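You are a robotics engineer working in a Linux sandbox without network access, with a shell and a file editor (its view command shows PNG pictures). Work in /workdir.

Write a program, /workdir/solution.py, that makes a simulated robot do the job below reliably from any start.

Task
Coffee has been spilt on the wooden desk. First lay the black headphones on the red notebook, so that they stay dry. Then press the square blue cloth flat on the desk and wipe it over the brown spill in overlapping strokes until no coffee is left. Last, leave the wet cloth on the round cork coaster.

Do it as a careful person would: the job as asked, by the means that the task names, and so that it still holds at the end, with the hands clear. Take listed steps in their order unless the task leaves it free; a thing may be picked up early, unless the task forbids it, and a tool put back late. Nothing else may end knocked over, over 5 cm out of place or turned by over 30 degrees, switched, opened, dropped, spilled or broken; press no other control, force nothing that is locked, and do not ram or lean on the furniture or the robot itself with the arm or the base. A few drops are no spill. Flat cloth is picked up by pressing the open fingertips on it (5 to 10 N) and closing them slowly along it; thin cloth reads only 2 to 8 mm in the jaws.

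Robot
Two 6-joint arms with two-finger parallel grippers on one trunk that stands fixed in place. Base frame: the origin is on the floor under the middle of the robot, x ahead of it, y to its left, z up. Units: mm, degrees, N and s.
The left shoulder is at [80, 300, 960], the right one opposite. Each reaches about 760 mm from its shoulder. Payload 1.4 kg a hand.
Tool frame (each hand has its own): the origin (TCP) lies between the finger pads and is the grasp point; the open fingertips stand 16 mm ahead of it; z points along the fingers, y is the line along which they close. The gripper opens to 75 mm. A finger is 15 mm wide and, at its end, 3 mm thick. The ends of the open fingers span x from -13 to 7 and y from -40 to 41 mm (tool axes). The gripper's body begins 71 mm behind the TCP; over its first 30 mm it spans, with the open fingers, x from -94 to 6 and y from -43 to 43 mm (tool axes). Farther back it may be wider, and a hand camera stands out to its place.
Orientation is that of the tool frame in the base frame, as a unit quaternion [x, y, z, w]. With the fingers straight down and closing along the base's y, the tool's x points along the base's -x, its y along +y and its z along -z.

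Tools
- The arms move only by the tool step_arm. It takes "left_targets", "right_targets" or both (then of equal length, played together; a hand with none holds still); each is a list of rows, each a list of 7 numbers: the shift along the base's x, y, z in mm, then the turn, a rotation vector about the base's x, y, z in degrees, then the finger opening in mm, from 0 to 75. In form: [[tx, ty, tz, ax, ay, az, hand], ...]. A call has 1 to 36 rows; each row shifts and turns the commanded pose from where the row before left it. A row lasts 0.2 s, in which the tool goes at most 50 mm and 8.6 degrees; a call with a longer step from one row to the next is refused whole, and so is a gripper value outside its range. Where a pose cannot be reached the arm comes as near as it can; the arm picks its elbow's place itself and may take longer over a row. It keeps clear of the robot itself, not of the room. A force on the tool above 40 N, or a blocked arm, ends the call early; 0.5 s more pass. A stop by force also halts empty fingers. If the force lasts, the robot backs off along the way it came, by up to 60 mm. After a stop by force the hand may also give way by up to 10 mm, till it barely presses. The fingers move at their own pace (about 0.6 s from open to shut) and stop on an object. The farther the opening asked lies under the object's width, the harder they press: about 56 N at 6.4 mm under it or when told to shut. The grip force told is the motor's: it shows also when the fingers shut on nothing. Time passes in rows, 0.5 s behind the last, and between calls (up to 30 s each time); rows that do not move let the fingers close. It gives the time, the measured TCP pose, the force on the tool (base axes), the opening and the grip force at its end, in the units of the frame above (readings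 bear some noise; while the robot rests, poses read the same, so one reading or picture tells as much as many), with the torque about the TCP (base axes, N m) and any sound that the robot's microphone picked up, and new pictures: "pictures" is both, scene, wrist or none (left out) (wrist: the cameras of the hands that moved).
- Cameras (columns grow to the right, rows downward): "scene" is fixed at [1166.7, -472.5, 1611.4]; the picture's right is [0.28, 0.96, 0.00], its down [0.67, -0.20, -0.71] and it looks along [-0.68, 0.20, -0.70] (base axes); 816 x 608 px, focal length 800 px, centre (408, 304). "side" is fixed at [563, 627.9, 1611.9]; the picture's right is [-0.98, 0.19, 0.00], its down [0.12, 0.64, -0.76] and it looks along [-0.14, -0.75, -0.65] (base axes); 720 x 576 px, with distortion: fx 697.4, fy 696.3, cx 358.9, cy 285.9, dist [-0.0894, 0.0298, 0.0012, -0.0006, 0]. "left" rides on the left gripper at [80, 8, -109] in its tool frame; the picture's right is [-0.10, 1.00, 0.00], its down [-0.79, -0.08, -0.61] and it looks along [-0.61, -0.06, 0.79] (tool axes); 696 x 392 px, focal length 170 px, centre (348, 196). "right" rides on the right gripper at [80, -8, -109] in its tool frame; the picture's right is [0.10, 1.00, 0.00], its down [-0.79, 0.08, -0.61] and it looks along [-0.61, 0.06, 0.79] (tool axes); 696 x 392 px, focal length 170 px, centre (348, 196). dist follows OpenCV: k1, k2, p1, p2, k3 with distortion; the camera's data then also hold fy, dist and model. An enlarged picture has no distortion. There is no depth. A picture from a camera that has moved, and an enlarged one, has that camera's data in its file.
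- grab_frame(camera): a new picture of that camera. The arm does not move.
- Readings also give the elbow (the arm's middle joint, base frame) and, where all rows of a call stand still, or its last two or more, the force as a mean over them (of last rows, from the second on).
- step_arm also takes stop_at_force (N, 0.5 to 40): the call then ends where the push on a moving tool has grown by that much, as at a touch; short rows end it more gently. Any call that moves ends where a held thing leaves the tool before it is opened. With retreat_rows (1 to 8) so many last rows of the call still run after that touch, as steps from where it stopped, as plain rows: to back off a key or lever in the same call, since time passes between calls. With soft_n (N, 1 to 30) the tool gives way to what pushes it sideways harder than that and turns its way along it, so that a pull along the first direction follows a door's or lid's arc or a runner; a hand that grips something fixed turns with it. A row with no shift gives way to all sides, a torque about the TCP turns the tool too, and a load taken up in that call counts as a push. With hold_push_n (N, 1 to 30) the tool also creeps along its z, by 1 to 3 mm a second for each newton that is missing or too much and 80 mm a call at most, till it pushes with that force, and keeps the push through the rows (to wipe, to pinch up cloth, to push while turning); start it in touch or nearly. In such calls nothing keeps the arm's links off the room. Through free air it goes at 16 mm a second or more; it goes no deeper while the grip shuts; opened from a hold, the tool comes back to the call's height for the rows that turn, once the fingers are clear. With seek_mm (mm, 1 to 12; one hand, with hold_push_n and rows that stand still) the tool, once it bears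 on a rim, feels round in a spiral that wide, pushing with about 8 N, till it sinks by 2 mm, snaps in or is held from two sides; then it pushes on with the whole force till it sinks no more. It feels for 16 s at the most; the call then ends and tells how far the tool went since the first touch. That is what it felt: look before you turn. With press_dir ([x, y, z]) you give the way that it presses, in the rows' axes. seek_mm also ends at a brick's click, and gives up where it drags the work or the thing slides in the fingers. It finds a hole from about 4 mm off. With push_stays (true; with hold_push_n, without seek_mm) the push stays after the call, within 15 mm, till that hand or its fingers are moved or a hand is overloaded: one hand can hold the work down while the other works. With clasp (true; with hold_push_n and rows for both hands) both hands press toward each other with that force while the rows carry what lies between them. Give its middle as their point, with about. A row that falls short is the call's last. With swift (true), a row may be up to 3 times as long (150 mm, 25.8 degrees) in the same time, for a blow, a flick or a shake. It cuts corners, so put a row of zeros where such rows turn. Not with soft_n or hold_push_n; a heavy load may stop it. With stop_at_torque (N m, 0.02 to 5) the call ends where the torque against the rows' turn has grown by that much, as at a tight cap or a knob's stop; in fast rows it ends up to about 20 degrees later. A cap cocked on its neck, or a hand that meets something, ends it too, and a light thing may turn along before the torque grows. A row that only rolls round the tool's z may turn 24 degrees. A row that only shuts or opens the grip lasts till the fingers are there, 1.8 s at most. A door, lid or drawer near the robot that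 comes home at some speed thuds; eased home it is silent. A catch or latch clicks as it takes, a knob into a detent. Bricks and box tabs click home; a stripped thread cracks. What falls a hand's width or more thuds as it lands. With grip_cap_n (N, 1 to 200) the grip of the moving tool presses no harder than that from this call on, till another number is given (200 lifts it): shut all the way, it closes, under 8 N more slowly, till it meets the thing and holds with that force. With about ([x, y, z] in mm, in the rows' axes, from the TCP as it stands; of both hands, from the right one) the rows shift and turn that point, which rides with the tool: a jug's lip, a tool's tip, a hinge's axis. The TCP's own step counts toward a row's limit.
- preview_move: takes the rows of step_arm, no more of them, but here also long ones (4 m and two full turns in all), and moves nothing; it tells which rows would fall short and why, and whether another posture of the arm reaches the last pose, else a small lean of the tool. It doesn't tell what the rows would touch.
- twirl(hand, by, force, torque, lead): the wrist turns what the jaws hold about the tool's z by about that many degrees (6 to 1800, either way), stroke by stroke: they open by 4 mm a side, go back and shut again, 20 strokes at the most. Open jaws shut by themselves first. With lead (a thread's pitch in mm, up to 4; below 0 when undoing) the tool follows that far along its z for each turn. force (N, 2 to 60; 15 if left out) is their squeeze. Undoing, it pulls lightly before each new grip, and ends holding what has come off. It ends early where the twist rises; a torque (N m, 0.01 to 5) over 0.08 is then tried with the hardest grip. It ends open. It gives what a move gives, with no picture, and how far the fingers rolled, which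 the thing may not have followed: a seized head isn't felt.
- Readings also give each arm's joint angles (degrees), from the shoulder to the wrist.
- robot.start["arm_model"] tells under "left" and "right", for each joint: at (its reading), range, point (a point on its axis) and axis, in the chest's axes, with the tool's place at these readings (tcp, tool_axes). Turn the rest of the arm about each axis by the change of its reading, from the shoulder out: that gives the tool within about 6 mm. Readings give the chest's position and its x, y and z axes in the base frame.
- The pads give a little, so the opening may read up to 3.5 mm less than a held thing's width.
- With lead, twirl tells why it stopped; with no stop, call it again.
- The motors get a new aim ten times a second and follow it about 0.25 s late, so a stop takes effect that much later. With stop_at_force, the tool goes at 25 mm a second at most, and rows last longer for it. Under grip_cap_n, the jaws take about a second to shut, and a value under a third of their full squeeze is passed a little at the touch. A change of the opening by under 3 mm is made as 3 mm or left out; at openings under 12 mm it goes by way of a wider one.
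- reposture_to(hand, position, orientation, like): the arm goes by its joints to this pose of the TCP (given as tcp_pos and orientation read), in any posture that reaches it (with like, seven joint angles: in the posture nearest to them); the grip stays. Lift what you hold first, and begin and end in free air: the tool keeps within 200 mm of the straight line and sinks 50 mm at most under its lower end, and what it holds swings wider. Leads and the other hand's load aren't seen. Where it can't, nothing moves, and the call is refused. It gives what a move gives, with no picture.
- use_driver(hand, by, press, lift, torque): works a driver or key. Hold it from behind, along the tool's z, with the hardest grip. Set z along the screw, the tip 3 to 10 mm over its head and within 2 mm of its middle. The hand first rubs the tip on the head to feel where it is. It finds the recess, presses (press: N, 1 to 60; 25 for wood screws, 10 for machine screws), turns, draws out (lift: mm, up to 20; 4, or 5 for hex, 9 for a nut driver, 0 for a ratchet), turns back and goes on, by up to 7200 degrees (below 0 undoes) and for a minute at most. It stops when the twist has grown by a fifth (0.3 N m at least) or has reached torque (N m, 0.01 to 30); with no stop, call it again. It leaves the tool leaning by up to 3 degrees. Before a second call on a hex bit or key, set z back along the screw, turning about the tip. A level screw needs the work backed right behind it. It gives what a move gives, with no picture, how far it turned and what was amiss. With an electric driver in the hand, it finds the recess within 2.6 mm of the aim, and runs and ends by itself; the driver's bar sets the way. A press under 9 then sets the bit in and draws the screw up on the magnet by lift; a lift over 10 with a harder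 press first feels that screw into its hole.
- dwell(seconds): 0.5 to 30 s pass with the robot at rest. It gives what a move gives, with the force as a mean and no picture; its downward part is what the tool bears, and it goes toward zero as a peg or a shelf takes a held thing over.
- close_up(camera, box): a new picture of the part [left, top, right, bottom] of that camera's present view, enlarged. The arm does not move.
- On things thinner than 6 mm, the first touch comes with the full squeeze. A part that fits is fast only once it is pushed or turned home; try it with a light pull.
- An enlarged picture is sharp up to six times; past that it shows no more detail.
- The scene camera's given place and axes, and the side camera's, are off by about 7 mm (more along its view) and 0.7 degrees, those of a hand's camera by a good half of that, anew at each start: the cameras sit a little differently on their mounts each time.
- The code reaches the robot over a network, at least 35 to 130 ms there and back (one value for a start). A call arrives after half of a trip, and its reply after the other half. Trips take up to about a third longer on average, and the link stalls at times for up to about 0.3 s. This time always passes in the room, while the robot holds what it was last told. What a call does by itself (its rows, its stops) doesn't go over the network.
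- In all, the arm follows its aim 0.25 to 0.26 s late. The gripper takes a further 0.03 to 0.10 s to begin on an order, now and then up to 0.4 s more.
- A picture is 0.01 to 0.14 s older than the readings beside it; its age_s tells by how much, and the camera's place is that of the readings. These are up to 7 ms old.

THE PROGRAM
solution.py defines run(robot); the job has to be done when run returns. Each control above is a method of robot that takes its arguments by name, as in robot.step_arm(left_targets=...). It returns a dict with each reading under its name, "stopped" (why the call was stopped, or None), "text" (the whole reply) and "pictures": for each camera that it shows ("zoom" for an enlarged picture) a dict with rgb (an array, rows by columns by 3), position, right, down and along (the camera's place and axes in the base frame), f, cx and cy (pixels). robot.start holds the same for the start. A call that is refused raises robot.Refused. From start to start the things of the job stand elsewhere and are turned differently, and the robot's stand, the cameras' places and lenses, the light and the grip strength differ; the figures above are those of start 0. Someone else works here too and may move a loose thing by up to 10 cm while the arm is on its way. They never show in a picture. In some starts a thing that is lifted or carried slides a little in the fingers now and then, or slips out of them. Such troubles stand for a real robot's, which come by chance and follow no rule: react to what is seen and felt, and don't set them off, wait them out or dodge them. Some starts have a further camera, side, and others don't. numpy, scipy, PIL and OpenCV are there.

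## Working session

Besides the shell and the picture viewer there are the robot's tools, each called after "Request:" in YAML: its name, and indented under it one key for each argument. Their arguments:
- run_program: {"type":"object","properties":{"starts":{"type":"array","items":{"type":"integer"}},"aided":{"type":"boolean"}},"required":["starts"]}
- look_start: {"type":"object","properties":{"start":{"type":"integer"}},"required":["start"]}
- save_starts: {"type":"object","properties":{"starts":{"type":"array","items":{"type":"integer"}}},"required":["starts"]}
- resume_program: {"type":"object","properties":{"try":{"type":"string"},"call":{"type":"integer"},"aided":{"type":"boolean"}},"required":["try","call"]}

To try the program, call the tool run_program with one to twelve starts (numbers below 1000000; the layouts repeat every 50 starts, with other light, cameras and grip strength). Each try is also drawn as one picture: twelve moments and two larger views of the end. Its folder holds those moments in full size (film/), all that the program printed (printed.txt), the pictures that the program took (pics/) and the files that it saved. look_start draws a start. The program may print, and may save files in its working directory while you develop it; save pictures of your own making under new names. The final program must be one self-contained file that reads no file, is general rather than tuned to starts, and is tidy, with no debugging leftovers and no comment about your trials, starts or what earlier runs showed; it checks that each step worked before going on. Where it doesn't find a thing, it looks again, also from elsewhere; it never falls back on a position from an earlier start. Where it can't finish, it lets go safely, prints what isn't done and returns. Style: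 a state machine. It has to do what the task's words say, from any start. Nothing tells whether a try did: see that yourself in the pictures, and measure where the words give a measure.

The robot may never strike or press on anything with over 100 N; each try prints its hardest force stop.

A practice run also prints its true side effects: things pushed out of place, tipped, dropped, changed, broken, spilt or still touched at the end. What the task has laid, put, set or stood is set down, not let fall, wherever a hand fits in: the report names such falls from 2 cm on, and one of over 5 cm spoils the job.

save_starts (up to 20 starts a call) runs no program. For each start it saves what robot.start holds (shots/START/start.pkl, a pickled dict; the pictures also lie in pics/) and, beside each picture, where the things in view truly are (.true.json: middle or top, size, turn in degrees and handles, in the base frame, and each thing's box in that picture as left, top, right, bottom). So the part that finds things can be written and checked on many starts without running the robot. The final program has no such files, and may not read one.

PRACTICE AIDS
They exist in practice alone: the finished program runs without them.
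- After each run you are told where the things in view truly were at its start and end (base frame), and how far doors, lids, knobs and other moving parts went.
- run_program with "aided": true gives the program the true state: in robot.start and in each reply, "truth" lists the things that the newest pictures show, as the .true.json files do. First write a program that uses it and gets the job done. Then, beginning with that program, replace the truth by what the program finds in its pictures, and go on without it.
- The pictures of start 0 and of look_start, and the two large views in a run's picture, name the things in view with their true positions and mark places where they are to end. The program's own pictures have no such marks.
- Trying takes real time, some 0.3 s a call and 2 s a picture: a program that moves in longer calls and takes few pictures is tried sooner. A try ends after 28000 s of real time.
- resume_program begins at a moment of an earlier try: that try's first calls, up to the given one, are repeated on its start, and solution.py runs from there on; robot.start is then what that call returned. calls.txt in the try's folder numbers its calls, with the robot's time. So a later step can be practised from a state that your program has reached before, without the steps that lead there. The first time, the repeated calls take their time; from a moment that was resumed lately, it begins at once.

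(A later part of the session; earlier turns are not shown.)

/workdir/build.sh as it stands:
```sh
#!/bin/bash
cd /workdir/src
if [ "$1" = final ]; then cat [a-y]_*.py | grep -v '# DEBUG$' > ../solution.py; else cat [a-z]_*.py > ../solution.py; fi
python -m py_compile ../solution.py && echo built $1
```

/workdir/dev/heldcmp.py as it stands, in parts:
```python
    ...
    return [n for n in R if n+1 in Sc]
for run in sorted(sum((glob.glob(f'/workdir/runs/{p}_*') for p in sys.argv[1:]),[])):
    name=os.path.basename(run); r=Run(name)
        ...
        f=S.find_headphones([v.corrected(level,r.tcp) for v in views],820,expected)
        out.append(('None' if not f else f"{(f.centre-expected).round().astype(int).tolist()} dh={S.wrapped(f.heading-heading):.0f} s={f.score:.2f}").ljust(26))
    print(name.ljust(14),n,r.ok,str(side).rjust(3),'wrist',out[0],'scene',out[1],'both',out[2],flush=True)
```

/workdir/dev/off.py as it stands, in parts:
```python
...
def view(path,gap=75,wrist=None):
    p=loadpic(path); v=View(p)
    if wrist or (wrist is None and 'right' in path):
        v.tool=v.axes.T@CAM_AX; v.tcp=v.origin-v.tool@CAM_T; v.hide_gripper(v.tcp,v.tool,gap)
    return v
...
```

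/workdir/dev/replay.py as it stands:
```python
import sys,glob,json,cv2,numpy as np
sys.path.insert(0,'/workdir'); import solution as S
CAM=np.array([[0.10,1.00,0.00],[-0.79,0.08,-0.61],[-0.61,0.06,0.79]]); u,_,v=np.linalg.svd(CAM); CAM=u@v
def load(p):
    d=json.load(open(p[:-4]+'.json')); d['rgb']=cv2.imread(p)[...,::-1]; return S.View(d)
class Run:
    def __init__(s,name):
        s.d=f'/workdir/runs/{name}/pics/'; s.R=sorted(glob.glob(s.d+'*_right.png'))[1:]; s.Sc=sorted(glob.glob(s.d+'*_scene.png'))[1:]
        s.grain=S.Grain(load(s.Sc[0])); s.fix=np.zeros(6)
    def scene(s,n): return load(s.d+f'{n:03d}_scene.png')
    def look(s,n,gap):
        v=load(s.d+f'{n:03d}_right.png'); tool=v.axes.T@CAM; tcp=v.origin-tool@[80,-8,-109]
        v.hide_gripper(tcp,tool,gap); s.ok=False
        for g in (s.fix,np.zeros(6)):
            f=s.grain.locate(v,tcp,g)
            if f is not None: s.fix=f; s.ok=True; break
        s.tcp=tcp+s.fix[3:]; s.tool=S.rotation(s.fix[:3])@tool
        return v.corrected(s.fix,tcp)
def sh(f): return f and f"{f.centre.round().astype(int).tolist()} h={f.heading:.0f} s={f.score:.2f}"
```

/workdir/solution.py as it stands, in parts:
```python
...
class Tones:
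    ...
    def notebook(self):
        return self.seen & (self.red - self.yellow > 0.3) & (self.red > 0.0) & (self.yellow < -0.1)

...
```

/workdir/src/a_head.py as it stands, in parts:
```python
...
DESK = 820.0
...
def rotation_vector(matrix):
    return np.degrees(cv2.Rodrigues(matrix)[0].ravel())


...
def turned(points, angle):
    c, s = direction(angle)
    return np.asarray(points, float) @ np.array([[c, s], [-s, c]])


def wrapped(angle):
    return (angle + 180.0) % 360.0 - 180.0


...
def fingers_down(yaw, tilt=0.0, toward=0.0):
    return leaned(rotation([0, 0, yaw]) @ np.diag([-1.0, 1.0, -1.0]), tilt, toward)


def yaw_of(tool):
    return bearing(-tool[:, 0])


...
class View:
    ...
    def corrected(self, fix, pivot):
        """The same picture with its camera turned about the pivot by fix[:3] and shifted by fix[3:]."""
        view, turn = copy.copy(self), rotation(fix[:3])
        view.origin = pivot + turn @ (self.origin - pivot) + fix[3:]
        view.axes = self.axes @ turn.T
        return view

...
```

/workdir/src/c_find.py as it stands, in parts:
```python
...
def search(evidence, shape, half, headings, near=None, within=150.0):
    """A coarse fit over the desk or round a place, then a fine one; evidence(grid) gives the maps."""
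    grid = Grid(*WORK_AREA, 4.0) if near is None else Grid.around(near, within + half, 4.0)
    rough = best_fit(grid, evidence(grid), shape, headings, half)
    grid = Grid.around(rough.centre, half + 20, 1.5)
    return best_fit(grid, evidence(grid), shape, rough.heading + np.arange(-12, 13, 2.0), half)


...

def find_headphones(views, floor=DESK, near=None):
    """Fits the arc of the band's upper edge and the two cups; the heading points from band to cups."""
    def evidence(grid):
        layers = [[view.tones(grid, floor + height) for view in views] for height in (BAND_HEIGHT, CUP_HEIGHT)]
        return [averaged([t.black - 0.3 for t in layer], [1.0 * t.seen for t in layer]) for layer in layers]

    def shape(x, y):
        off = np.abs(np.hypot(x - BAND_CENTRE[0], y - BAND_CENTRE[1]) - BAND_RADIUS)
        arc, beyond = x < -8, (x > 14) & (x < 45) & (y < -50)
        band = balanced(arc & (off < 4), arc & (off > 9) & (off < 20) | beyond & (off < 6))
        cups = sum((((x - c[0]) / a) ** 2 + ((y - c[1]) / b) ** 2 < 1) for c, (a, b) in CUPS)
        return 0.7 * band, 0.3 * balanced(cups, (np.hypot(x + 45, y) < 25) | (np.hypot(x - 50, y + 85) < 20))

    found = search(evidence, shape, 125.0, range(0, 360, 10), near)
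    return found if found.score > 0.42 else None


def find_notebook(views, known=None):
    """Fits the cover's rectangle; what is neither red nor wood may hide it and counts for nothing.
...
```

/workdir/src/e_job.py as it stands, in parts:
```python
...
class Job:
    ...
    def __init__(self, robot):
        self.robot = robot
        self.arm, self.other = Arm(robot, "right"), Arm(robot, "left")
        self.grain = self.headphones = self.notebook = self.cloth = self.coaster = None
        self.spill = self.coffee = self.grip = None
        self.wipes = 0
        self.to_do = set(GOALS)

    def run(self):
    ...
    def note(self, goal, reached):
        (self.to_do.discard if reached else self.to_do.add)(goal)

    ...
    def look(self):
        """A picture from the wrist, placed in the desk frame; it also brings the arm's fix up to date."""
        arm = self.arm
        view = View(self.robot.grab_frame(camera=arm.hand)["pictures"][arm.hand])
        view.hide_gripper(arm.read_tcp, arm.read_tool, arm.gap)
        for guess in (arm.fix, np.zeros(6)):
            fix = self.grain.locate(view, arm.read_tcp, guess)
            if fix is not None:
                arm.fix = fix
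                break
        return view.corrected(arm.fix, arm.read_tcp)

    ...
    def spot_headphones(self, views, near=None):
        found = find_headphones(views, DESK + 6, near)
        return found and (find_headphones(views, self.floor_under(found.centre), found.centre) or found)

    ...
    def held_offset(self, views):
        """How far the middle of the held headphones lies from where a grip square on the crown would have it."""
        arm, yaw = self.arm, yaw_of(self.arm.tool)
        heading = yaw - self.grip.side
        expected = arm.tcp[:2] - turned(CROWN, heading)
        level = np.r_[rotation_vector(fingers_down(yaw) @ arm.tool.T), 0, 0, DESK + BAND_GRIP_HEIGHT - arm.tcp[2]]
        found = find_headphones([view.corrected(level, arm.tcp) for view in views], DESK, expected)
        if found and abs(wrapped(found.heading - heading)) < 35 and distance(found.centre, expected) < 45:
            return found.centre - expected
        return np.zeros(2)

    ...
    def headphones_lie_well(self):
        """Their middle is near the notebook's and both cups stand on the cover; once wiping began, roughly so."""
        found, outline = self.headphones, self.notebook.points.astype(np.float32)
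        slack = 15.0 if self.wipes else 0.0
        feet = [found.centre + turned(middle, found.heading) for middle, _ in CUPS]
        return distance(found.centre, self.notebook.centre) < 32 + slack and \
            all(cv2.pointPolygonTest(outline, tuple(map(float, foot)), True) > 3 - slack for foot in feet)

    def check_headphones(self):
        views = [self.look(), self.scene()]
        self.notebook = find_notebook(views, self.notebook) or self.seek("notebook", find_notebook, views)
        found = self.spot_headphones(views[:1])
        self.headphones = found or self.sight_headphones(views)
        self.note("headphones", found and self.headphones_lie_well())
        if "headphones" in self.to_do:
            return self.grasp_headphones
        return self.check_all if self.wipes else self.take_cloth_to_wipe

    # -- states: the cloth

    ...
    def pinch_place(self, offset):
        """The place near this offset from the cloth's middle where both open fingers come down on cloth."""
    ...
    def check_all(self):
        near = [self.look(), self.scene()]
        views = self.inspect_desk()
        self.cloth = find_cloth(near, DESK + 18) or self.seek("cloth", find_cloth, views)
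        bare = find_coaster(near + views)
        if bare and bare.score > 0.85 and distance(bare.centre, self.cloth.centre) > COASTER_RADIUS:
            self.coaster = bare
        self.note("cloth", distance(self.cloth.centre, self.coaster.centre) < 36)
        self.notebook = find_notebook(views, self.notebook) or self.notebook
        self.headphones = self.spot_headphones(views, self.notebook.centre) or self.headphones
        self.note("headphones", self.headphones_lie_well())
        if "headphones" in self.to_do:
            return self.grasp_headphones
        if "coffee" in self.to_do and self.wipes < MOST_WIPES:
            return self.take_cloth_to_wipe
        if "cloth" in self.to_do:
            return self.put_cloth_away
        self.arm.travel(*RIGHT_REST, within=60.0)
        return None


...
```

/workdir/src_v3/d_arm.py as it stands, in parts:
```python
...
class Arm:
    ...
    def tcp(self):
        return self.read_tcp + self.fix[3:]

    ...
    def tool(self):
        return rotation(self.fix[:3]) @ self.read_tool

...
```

```bash
cd /workdir/dev && cat > heldcmp2.py <<'EOF'
import sys,os,re,inspect
from replay import *
src=inspect.getsource(S.find_headphones).replace('def find_headphones(views, floor=DESK, near=None)','def fh(views, floor, near, headings, within)').replace('range(0, 360, 10), near)','headings, near, within)').replace('found if found.score > 0.42 else None','found')
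exec(src,S.__dict__)
def pairs(r):
    R=[int(os.path.basename(p)[:3]) for p in r.R]; Sc={int(os.path.basename(p)[:3]) for p in r.Sc}
    return [n for n in R if n+1 in Sc]
for run in sorted(sum((glob.glob(f'/workdir/runs/{p}_*') for p in sys.argv[1:]),[])):
    name=os.path.basename(run); r=Run(name)
    R=[int(os.path.basename(p)[:3]) for p in r.R]; n=pairs(r)[0]
    for m in R:
        if m<n: r.look(m,75 if m==R[0] else 58)
    V=[r.look(n,9),r.scene(n+1)]
    yaw=S.yaw_of(r.tool); side=90 if yaw>0 else -90; heading=yaw-side
    expected=r.tcp[:2]-S.turned(S.CROWN,heading)
    level=np.r_[S.rotation_vector(S.fingers_down(yaw)@r.tool.T),0,0,S.DESK+29-r.tcp[2]]
    out=[]
    for views in (V[:1],V):
        f=S.fh([v.corrected(level,r.tcp) for v in views],820,expected,heading+np.arange(-30,31,10),45)
        out.append(('None' if not f else f"{(f.centre-expected).round().astype(int).tolist()} dh={S.wrapped(f.heading-heading):.0f} s={f.score:.2f}").ljust(26))
    print(name.ljust(14),n,r.ok,str(side).rjust(3),'wrist',out[0],'both',out[1],flush=True)
EOF
python heldcmp2.py 030 031
```

```text
030_start2224  24 True  90 wrist [2, 14] dh=6 s=0.35        both [-3, 17] dh=6 s=0.58      
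030_start2301  27 True  90 wrist [-7, 6] dh=6 s=0.33        both [5, 8] dh=4 s=0.40        
030_start2404  22 True -90 wrist [-8, -18] dh=-2 s=0.37     both [0, -21] dh=-8 s=0.45     
030_start2505  26 True -90 wrist [-7, -30] dh=-32 s=0.40    both [-2, -22] dh=-12 s=0.58   
030_start2610  23 True  90 wrist [5, 12] dh=4 s=0.37        both [4, 8] dh=4 s=0.48        
030_start2717  26 True  90 wrist [-3, 16] dh=4 s=0.35       both [2, 16] dh=2 s=0.62       
030_start2823  24 True  90 wrist [4, 4] dh=0 s=0.39         both [5, 2] dh=0 s=0.50        
030_start2929  25 True -90 wrist [-4, -12] dh=-4 s=0.44     both [2, -7] dh=-6 s=0.43      
030_start3035  23 True  90 wrist [-3, 8] dh=2 s=0.33        both [13, -3] dh=22 s=0.38     
030_start3139  21 True  90 wrist [2, 9] dh=10 s=0.40        both [4, 5] dh=2 s=0.65        
030_start3244  23 True  90 wrist [0, -4] dh=-8 s=0.42       both [2, -4] dh=-4 s=0.57      
030_start3348  30 True  90 wrist [-2, 7] dh=8 s=0.36        both [10, 8] dh=-2 s=0.46      
031_start4100  29 True  90 wrist [-4, 2] dh=-8 s=0.34       both [1, 2] dh=0 s=0.49        
031_start4202  26 True  90 wrist [-3, 4] dh=-4 s=0.35       both [2, 5] dh=2 s=0.50        
031_start4303  22 True -90 wrist [-6, 7] dh=12 s=0.40       both [2, -7] dh=-12 s=0.35     
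031_start4406  22 True  90 wrist [0, 17] dh=12 s=0.35       both [-2, 14] dh=6 s=0.60      
031_start4507  25 True -90 wrist [2, -10] dh=-4 s=0.45      both [4, -10] dh=-8 s=0.47     
031_start4608  23 True  90 wrist [0, 22] dh=10 s=0.37       both [5, 29] dh=-42 s=0.29     
031_start4709  22 True  90 wrist [0, 28] dh=12 s=0.31       both [-3, 26] dh=10 s=0.49     
031_start4811  22 True  90 wrist [-2, 17] dh=14 s=0.39      both [0, 15] dh=12 s=0.50      
031_start4912  21 True  90 wrist [-7, 18] dh=8 s=0.34       both [2, 12] dh=8 s=0.53       
031_start5013  28 True -90 wrist [36, 4] dh=-36 s=0.29      both [72, 46] dh=6 s=0.34      
031_start5114  21 True  90 wrist [21, -16] dh=34 s=0.26     both [60, -3] dh=-14 s=0.30    
031_start5215  26 True  90 wrist [-2, 14] dh=10 s=0.36      both [1, 10] dh=4 s=0.51       
```

```bash
cd /workdir && python - <<'EOF'
import re
p='src/c_find.py'; s=open(p).read()
s=s.replace('''def find_headphones(views, floor=DESK, near=None):
    """Fits the arc of the band's upper edge and the two cups; the heading points from band to cups."""
''','''def find_headphones(views, floor=DESK, near=None, heading=None):
    """Fits the arc of the band's upper edge and the two cups; the heading points from band to cups.

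    With a heading given, only poses close to it and to the place are tried, and a weaker fit will do.
    """
''')
s=s.replace('''    found = search(evidence, shape, 125.0, range(0, 360, 10), near)
    return found if found.score > 0.42 else None
''','''    if heading is None:
        found, least = search(evidence, shape, 125.0, range(0, 360, 10), near), 0.42
    else:
        found, least = search(evidence, shape, 125.0, heading + np.arange(-30, 31, 10), near, 45.0), 0.3
    return found if found.score > least else None
''')
open(p,'w').write(s)
p='src/e_job.py'; s=open(p).read()
old='''        found = find_headphones([view.corrected(level, arm.tcp) for view in views], DESK, expected)
        if found and'''
new='''        views = [view.corrected(level, arm.tcp) for view in views]
        fits = (find_headphones(some, DESK, expected, heading) for some in (views, views[:1]))
        found = max(filter(None, fits), key=lambda fit: fit.score, default=None)
        if found and'''
assert old in s; s=s.replace(old,new)
old='''        self.wipes = 0
        self.to_do'''
new='''        self.wipes = 0
        self.headphones_just_checked = False
        self.to_do'''
assert old in s; s=s.replace(old,new)
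old='''        if "headphones" in self.to_do:
            return self.grasp_headphones
        return self.check_all if self.wipes else self.take_cloth_to_wipe
'''
new='''        if "headphones" in self.to_do:
            return self.grasp_headphones
        self.headphones_just_checked = True
        return self.check_all if self.wipes else self.take_cloth_to_wipe
'''
assert old in s; s=s.replace(old,new)
old='''        arm = self.arm
        place = self.pinch_place(offset)
        for _ in range(4):
'''
new='''        arm, place = self.arm, self.pinch_place(offset)
        self.headphones_just_checked = False
        for _ in range(4):
'''
assert old in s; s=s.replace(old,new)
old='''        self.notebook = find_notebook(views, self.notebook) or self.notebook
        self.headphones = self.spot_headphones(views, self.notebook.centre) or self.headphones
        self.note("headphones", self.headphones_lie_well())
        if "headphones" in self.to_do:
'''
new='''        if not self.headphones_just_checked:
            self.notebook = find_notebook(views, self.notebook) or self.notebook
            self.headphones = self.spot_headphones(views, self.notebook.centre) or self.headphones
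            self.note("headphones", self.headphones_lie_well())
        if "headphones" in self.to_do:
'''
assert old in s; s=s.replace(old,new)
open(p,'w').write(s)
EOF
./build.sh final; awk 'length>120' solution.py; ls runs/031_start5013/pics | grep png | head -24 | tr '\n' ' '; echo; ls runs/031_start5114/pics | grep png | head -24| tr '\n' ' '; echo; sed -n 8,26p runs/031_start5013/calls.txt; echo;  sed -n 8,22p runs/031_start5114/calls.txt; cat runs/031_start5013/printed.txt runs/031_start5114/printed.txt
```

```text
built final
000_left.png 000_right.png 000_scene.png 000_side.png 005_scene.png 007_right.png 011_right.png 014_right.png 028_right.png 029_scene.png 031_right.png 035_right.png 047_right.png 048_scene.png 059_right.png 060_scene.png 064_right.png 065_scene.png 067_right.png 075_right.png 096_right.png 097_scene.png 099_right.png 100_scene.png 
000_left.png 000_right.png 000_scene.png 000_side.png 004_scene.png 006_right.png 009_right.png 011_right.png 021_right.png 022_scene.png 024_right.png 026_right.png 037_right.png 038_scene.png 049_right.png 050_scene.png 052_right.png 053_scene.png 056_right.png 064_right.png 086_right.png 087_scene.png 089_right.png 090_scene.png 
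8 15.0 s step_arm
9 15.1 s grab_frame
10 17.3 s step_arm
11 17.4 s grab_frame
12 20.7 s step_arm
13 24.4 s step_arm
14 27.4 s step_arm
15 29.3 s step_arm
16 30.3 s step_arm
17 31.3 s step_arm
18 32.4 s step_arm
19 33.4 s step_arm
20 35.2 s step_arm
21 37.1 s step_arm
22 37.2 s grab_frame
23 37.5 s grab_frame
24 39.9 s step_arm
25 40.0 s grab_frame
26 42.1 s step_arm

8 11.3 s grab_frame
9 13.4 s step_arm
10 13.5 s grab_frame
11 16.7 s step_arm
12 20.2 s step_arm
13 23.2 s step_arm
14 25.0 s step_arm
15 26.7 s step_arm
16 28.4 s step_arm
17 28.5 s grab_frame
18 28.7 s grab_frame
19 30.9 s step_arm
20 31.0 s grab_frame
21 33.1 s step_arm
22 33.1 s grab_frame
The job is done.
The job is done.
```

```bash
cd /workdir && python - <<'EOF'
import cv2,numpy as np
rows=[]
for r,fs in (('031_start5013',('011_right','014_right','028_right','029_scene')),('031_start5114',('009_right','011_right','021_right','022_scene'))):
    rows.append(np.hstack([cv2.resize(cv2.imread(f'runs/{r}/pics/{f}.png'),(500,300)) for f in fs]))
cv2.imwrite('out/a.png',(255*(np.vstack(rows)/255.)**.7).astype('u1'))
EOF
cd dev; python - <<'EOF'
from replay import *
for name,ns in (('031_start5013',((7,75),(11,58),(14,58),(28,45),(31,58),(35,58))),('031_start5114',((6,75),(9,58),(11,58),(21,45),(24,58),(26,58)))):
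    r=Run(name)
    for n,g in ns:
        v=r.look(n,g); print(name,n,r.ok,r.fix.round(1),r.tcp.round(),round(S.yaw_of(r.tool)),sh(S.find_headphones([v],820)))
EOF
```

```text
031_start5013 7 True [ -1.1  -4.    3.2  -4.3 -16.7  10.3] [ 352. -481. 1060.] 4 None
031_start5013 11 True [ 0.2 -3.8  3.1 -5.9 -9.5 11.5] [ 560. -373.  940.] -99 [673, -395] h=0 s=0.70
031_start5013 14 True [ 0.4 -3.7  3.2 -5.2 -7.5 10.8] [ 566. -389.  895.] -91 [673, -396] h=0 s=0.69
031_start5013 28 True [ 0.  -3.5  3.3 -5.6 -6.6  9.5] [ 551. -389.  953.] -90 [657, -404] h=-4 s=0.71
031_start5013 31 True [-0.1 -3.5  3.5 -5.  -6.3  9.6] [ 543. -393.  940.] -94 [657, -404] h=-6 s=0.72
031_start5013 35 True [ 0.2 -3.6  3.1 -5.  -9.   9.5] [ 552. -395.  894.] -97 [657, -404] h=-4 s=0.68
031_start5114 6 True [-0.1 -0.7  1.  27.8 -6.5 -5.1] [ 386. -467. 1042.] 1 [686, -400] h=-2 s=0.45
031_start5114 9 True [ 0.2 -0.8  0.8 17.3 -0.2 -5. ] [ 571. -378.  942.] 80 [689, -399] h=-4 s=0.70
031_start5114 11 True [ 0.2 -0.7  1.2 17.   2.3 -3.8] [ 586. -385.  897.] 87 [689, -398] h=0 s=0.67
031_start5114 21 True [ 0.1 -0.6  1.  16.7  0.4 -5.5] [ 585. -393.  947.] 86 [694, -400] h=0 s=0.70
031_start5114 24 True [ 0.2 -0.7  1.2 16.4  2.3 -5.2] [ 583. -393.  946.] 90 [694, -402] h=0 s=0.71
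031_start5114 26 True [ 0.1 -0.6  1.2 16.5  2.4 -4.1] [ 589. -401.  898.] 90 [693, -402] h=-2 s=0.67
```

View /workdir/out/a.png

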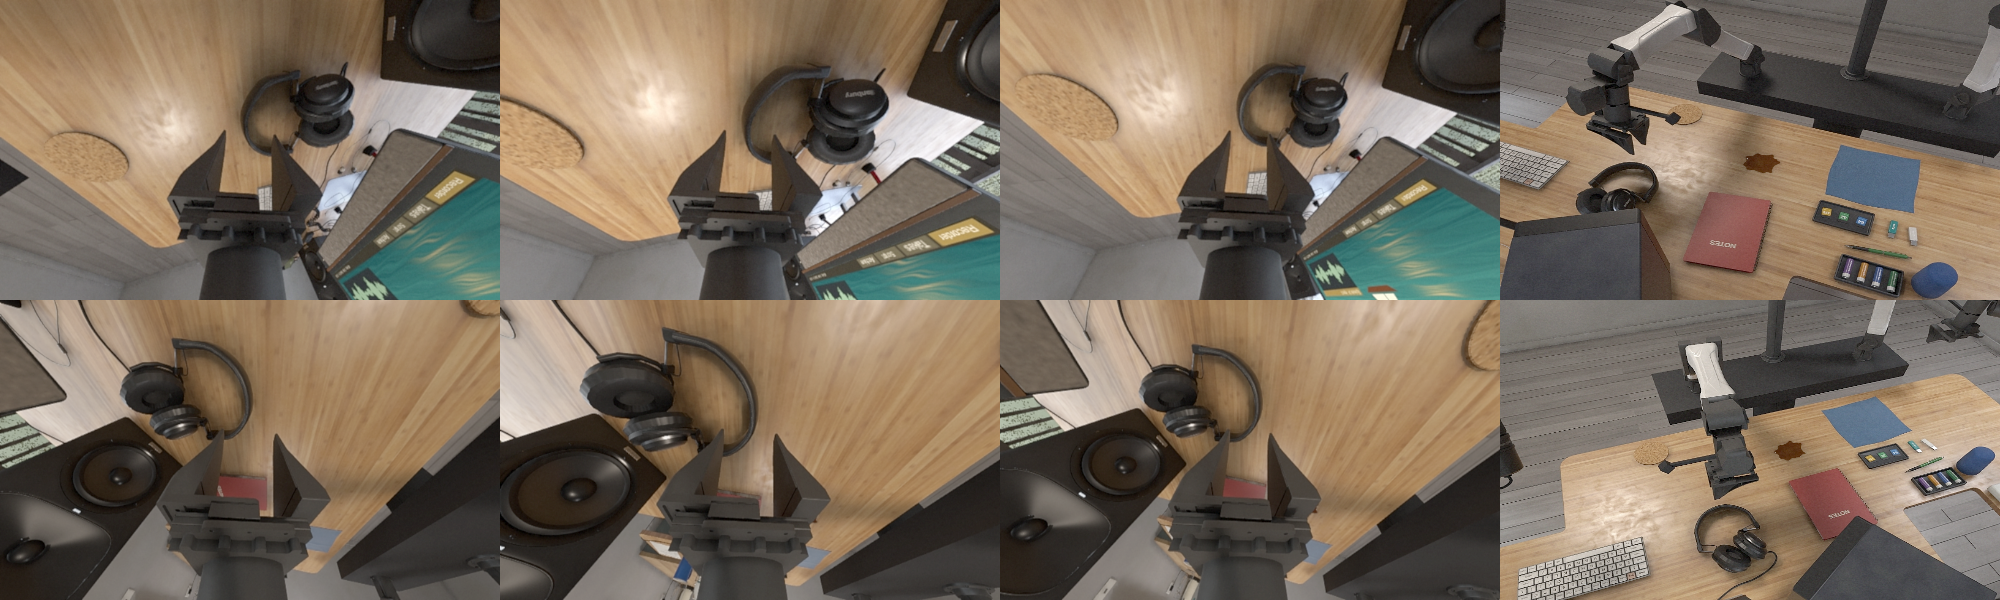

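```bash
cd /workdir && cp solution.py final_v7.py && cat > solution.py <<'EOF'
def run(robot):
    print("\n".join(l for l in robot.start["text"].split("\n") if not l.startswith(("left_", "chest", "right joints", "left joints", "right_joint", "right_elbow")))[:900])
    print("stopped:", robot.start.get("stopped"))
EOF
```

```text
(no output)
```

Request:
resume_program:
  try: "031_start5013"
  call: 15

```text
start 5013: the program ran to its end; ended at 29 s after 0 calls; force stops 0; side effects: headphones is still touched; picture: runs/033_start5013/film.png
truly, at the start (base frame, mm): headphones middle [671.0, -395.0, 862.0], turned -90.0 degrees; notebook middle [662.0, -114.0, 826.0], turned -81.0 degrees; cleaning cloth middle [373.0, 148.0, 821.0], its own corners [[263.0, 248.0, 821.0], [276.0, 41.0, 821.0], [475.0, 51.0, 821.0], [462.0, 258.0, 822.0]], 100% lying open; coaster middle [302.0, -407.0, 823.0], turned -72.0 degrees; memory card middle [535.0, 70.0, 825.0], turned -82.0 degrees; memory card middle [535.0, 110.0, 825.0], turned -89.0 degrees; card tray middle [535.0, 110.0, 825.0], turned -90.0 degrees; memory card middle [535.0, 150.0, 825.0], turned -96.0 degrees; usb stick middle [531.0, 220.0, 824.0], turned -90.0 degrees; usb stick middle [536.0, 265.0, 824.0], turned -78.0 degrees; pen middle [605.0, 200.0, 825.0], turned -83.0 degrees
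truly, at the end (base frame, mm): headphones middle [647.0, -402.0, 876.0], turned -94.0 degrees; notebook middle [662.0, -114.0, 826.0], turned -81.0 degrees; cleaning cloth middle [373.0, 148.0, 821.0], its own corners [[263.0, 248.0, 821.0], [276.0, 41.0, 821.0], [475.0, 51.0, 821.0], [462.0, 258.0, 822.0]], 100% lying open; coaster middle [302.0, -407.0, 823.0], turned -72.0 degrees; ctrl key middle [604.0, -605.0, 826.0], slid to -0.0 (shut 0.0, open 2.0); shift key middle [623.0, -615.0, 827.0], slid to -0.0 (shut 0.0, open 2.0); caps key middle [641.0, -610.0, 828.0], slid to -0.0 (shut 0.0, open 2.0); fn key middle [604.0, -626.0, 826.0], slid to -0.0 (shut 0.0, open 2.0); tab key middle [660.0, -608.0, 828.0], slid to -0.0 (shut 0.0, open 2.0); tick key middle [678.0, -603.0, 829.0], slid to -0.0 (shut 0.0, open 2.0); esc key middle [697.0, -608.0, 830.0], slid to -0.0 (shut 0.0, open 2.0); letter a key middle [641.0, -636.0, 828.0], slid to -0.0 (shut 0.0, open 2.0); alt key middle [604.0, -648.0, 826.0], slid to -0.0 (shut 0.0, open 2.0); one key middle [678.0, -622.0, 829.0], slid to -0.0 (shut 0.0, open 2.0); letter q key middle [660.0, -631.0, 828.0], slid to -0.0 (shut 0.0, open 2.0); letter z key middle [622.0, -645.0, 827.0], slid to -0.0 (shut 0.0, open 2.0)
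truly, parts that move: microphone turns from 0 (shut) to 25 (open) degrees: 0 at the start, 0 to 0 on the way, 0 at the end; ctrl key slides from 0 (shut) to 2 (open) mm: -0 at the start, -0 to -0 on the way, -0 at the end; fn key slides from 0 (shut) to 2 (open) mm: -0 at the start, -0 to -0 on the way, -0 at the end; shift key slides from 0 (shut) to 2 (open) mm: -0 at the start, -0 to -0 on the way, -0 at the end; alt key slides from 0 (shut) to 2 (open) mm: -0 at the start, -0 to -0 on the way, -0 at the end; caps key slides from 0 (shut) to 2 (open) mm: -0 at the start, -0 to -0 on the way, -0 at the end; letter z key slides from 0 (shut) to 2 (open) mm: -0 at the start, -0 to -0 on the way, -0 at the end; letter a key slides from 0 (shut) to 2 (open) mm: -0 at the start, -0 to -0 on the way, -0 at the end
time: 29.3
right_tcp_pos: [557.4, -385.7, 844.7]
right_orientation: [0.726, 0.686, 0.007, 0.045]
right_ft_force: [0.6, -0.2, -0.4]
right_moment: [-0.02, 0.37, -0.02]
right_finger_gap: 10.5
right_grasp_force: 53.8
stopped: None
```

Request:
resume_program:
  try: "031_start5114"
  call: 13

```text
start 5114: the program ran to its end; ended at 23 s after 0 calls; force stops 0; side effects: headphones was let fall 4 cm into its place; picture: runs/034_start5114/film.png
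truly, at the start (base frame, mm): headphones middle [671.0, -395.0, 862.0], turned -90.0 degrees; notebook middle [645.0, -109.0, 826.0], turned -89.0 degrees; cleaning cloth middle [373.0, 148.0, 821.0], its own corners [[263.0, 248.0, 821.0], [276.0, 41.0, 821.0], [475.0, 51.0, 821.0], [462.0, 258.0, 822.0]], 100% lying open; coaster middle [299.0, -512.0, 823.0], turned -110.0 degrees; usb stick middle [536.0, 265.0, 824.0], turned -78.0 degrees; usb stick middle [531.0, 220.0, 824.0], turned -90.0 degrees; memory card middle [535.0, 150.0, 825.0], turned -96.0 degrees; memory card middle [535.0, 110.0, 825.0], turned -89.0 degrees; card tray middle [535.0, 110.0, 825.0], turned -90.0 degrees; pen middle [605.0, 200.0, 825.0], turned -83.0 degrees; spare windscreen middle [655.0, 310.0, 868.0], turned -90.0 degrees; memory card middle [535.0, 70.0, 825.0], turned -82.0 degrees; rechargeable cell middle [675.0, 242.0, 831.0], turned -90.0 degrees; rechargeable cell middle [675.0, 212.0, 831.0], turned -90.0 degrees; cell tray middle [675.0, 195.0, 827.0], turned -90.0 degrees; rechargeable cell middle [675.0, 182.0, 831.0], turned -90.0 degrees
truly, at the end (base frame, mm): headphones middle [676.0, -396.0, 862.0], turned -87.0 degrees; notebook middle [645.0, -109.0, 826.0], turned -89.0 degrees; cleaning cloth middle [373.0, 148.0, 821.0], its own corners [[263.0, 248.0, 821.0], [276.0, 41.0, 821.0], [475.0, 51.0, 821.0], [462.0, 258.0, 822.0]], 100% lying open; coaster middle [299.0, -512.0, 823.0], turned -110.0 degrees; ctrl key middle [604.0, -605.0, 826.0], slid to -0.0 (shut 0.0, open 2.0); caps key middle [641.0, -610.0, 828.0], slid to -0.0 (shut 0.0, open 2.0); shift key middle [623.0, -615.0, 827.0], slid to -0.0 (shut 0.0, open 2.0); tab key middle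 [660.0, -608.0, 828.0], slid to -0.0 (shut 0.0, open 2.0); tick key middle [678.0, -603.0, 829.0], slid to -0.0 (shut 0.0, open 2.0); fn key middle [604.0, -626.0, 826.0], slid to -0.0 (shut 0.0, open 2.0); esc key middle [697.0, -608.0, 830.0], slid to -0.0 (shut 0.0, open 2.0); one key middle [678.0, -622.0, 829.0], slid to -0.0 (shut 0.0, open 2.0); letter a key middle [641.0, -636.0, 828.0], slid to -0.0 (shut 0.0, open 2.0); letter q key middle [660.0, -631.0, 828.0], slid to -0.0 (shut 0.0, open 2.0); alt key middle [604.0, -648.0, 826.0], slid to -0.0 (shut 0.0, open 2.0); letter z key middle [622.0, -645.0, 827.0], slid to -0.0 (shut 0.0, open 2.0)
truly, parts that move: ctrl key slides from 0 (shut) to 2 (open) mm: -0 at the start, -0 to -0 on the way, -0 at the end; microphone turns from 0 (shut) to 25 (open) degrees: 0 at the start, 0 to 0 on the way, 0 at the end; fn key slides from 0 (shut) to 2 (open) mm: -0 at the start, -0 to -0 on the way, -0 at the end; shift key slides from 0 (shut) to 2 (open) mm: -0 at the start, -0 to -0 on the way, -0 at the end; alt key slides from 0 (shut) to 2 (open) mm: -0 at the start, -0 to -0 on the way, -0 at the end; caps key slides from 0 (shut) to 2 (open) mm: -0 at the start, -0 to -0 on the way, -0 at the end; letter z key slides from 0 (shut) to 2 (open) mm: -0 at the start, -0 to -0 on the way, -0 at the end; letter a key slides from 0 (shut) to 2 (open) mm: -0 at the start, -0 to -0 on the way, -0 at the end
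time: 23.2
right_tcp_pos: [578.0, -394.6, 907.3]
right_orientation: [-0.673, 0.733, -0.08, 0.057]
right_ft_force: [-5.3, 0.7, -1.4]
right_moment: [0.0, -0.05, -0.03]
right_finger_gap: 0.0
right_grasp_force: 46.4
stopped in row 9 (right hand): the held thing left the tool; the commanded pose is now the measured one
stopped: stopped in row 9 (right hand): the held thing left the tool; the commanded pose is now the measured one
```

Request:
resume_program:
  try: "031_start5013"
  call: 14

```text
start 5013: the program ran to its end; ended at 27 s after 0 calls; force stops 0; side effects: headphones is still touched; picture: runs/035_start5013/film.png
truly, at the start (base frame, mm): headphones middle [671.0, -395.0, 862.0], turned -90.0 degrees; notebook middle [662.0, -114.0, 826.0], turned -81.0 degrees; cleaning cloth middle [373.0, 148.0, 821.0], its own corners [[263.0, 248.0, 821.0], [276.0, 41.0, 821.0], [475.0, 51.0, 821.0], [462.0, 258.0, 822.0]], 100% lying open; coaster middle [302.0, -407.0, 823.0], turned -72.0 degrees; memory card middle [535.0, 70.0, 825.0], turned -82.0 degrees; memory card middle [535.0, 110.0, 825.0], turned -89.0 degrees; card tray middle [535.0, 110.0, 825.0], turned -90.0 degrees; memory card middle [535.0, 150.0, 825.0], turned -96.0 degrees; usb stick middle [531.0, 220.0, 824.0], turned -90.0 degrees; usb stick middle [536.0, 265.0, 824.0], turned -78.0 degrees; pen middle [605.0, 200.0, 825.0], turned -83.0 degrees
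truly, at the end (base frame, mm): headphones middle [647.0, -402.0, 905.0], turned -94.0 degrees; notebook middle [662.0, -114.0, 826.0], turned -81.0 degrees; cleaning cloth middle [373.0, 148.0, 821.0], its own corners [[263.0, 248.0, 821.0], [276.0, 41.0, 821.0], [475.0, 51.0, 821.0], [462.0, 258.0, 822.0]], 100% lying open; coaster middle [302.0, -407.0, 823.0], turned -72.0 degrees; ctrl key middle [604.0, -605.0, 826.0], slid to -0.0 (shut 0.0, open 2.0); shift key middle [623.0, -615.0, 827.0], slid to -0.0 (shut 0.0, open 2.0); caps key middle [641.0, -610.0, 828.0], slid to -0.0 (shut 0.0, open 2.0); tab key middle [660.0, -608.0, 828.0], slid to -0.0 (shut 0.0, open 2.0); fn key middle [604.0, -626.0, 826.0], slid to -0.0 (shut 0.0, open 2.0); tick key middle [678.0, -603.0, 829.0], slid to -0.0 (shut 0.0, open 2.0); esc key middle [697.0, -608.0, 830.0], slid to -0.0 (shut 0.0, open 2.0); letter a key middle [641.0, -636.0, 828.0], slid to -0.0 (shut 0.0, open 2.0); one key middle [678.0, -622.0, 829.0], slid to -0.0 (shut 0.0, open 2.0); alt key middle [604.0, -648.0, 826.0], slid to -0.0 (shut 0.0, open 2.0); letter q key middle [660.0, -631.0, 828.0], slid to -0.0 (shut 0.0, open 2.0); letter z key middle [622.0, -645.0, 827.0], slid to -0.0 (shut 0.0, open 2.0)
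truly, parts that move: microphone turns from 0 (shut) to 25 (open) degrees: 0 at the start, 0 to 0 on the way, 0 at the end; ctrl key slides from 0 (shut) to 2 (open) mm: -0 at the start, -0 to -0 on the way, -0 at the end; fn key slides from 0 (shut) to 2 (open) mm: -0 at the start, -0 to -0 on the way, -0 at the end; shift key slides from 0 (shut) to 2 (open) mm: -0 at the start, -0 to -0 on the way, -0 at the end; alt key slides from 0 (shut) to 2 (open) mm: -0 at the start, -0 to -0 on the way, -0 at the end; caps key slides from 0 (shut) to 2 (open) mm: -0 at the start, -0 to -0 on the way, -0 at the end; letter z key slides from 0 (shut) to 2 (open) mm: -0 at the start, -0 to -0 on the way, -0 at the end; letter a key slides from 0 (shut) to 2 (open) mm: -0 at the start, -0 to -0 on the way, -0 at the end
time: 27.4
right_tcp_pos: [558.1, -385.7, 873.7]
right_orientation: [0.726, 0.686, 0.006, 0.045]
right_ft_force: [-1.0, 0.1, -2.2]
right_moment: [0.05, 0.31, -0.01]
right_finger_gap: 10.5
right_grasp_force: 53.8
stopped in row 9 (right hand): the held thing left the tool; the commanded pose is now the measured one
stopped: stopped in row 9 (right hand): the held thing left the tool; the commanded pose is now the measured one
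```

```bash
cd /workdir && ./build.sh final && cmp solution.py final_v7.py && grep -n -i "debug\|truth\|open(" solution.py
```

```text
built final
```

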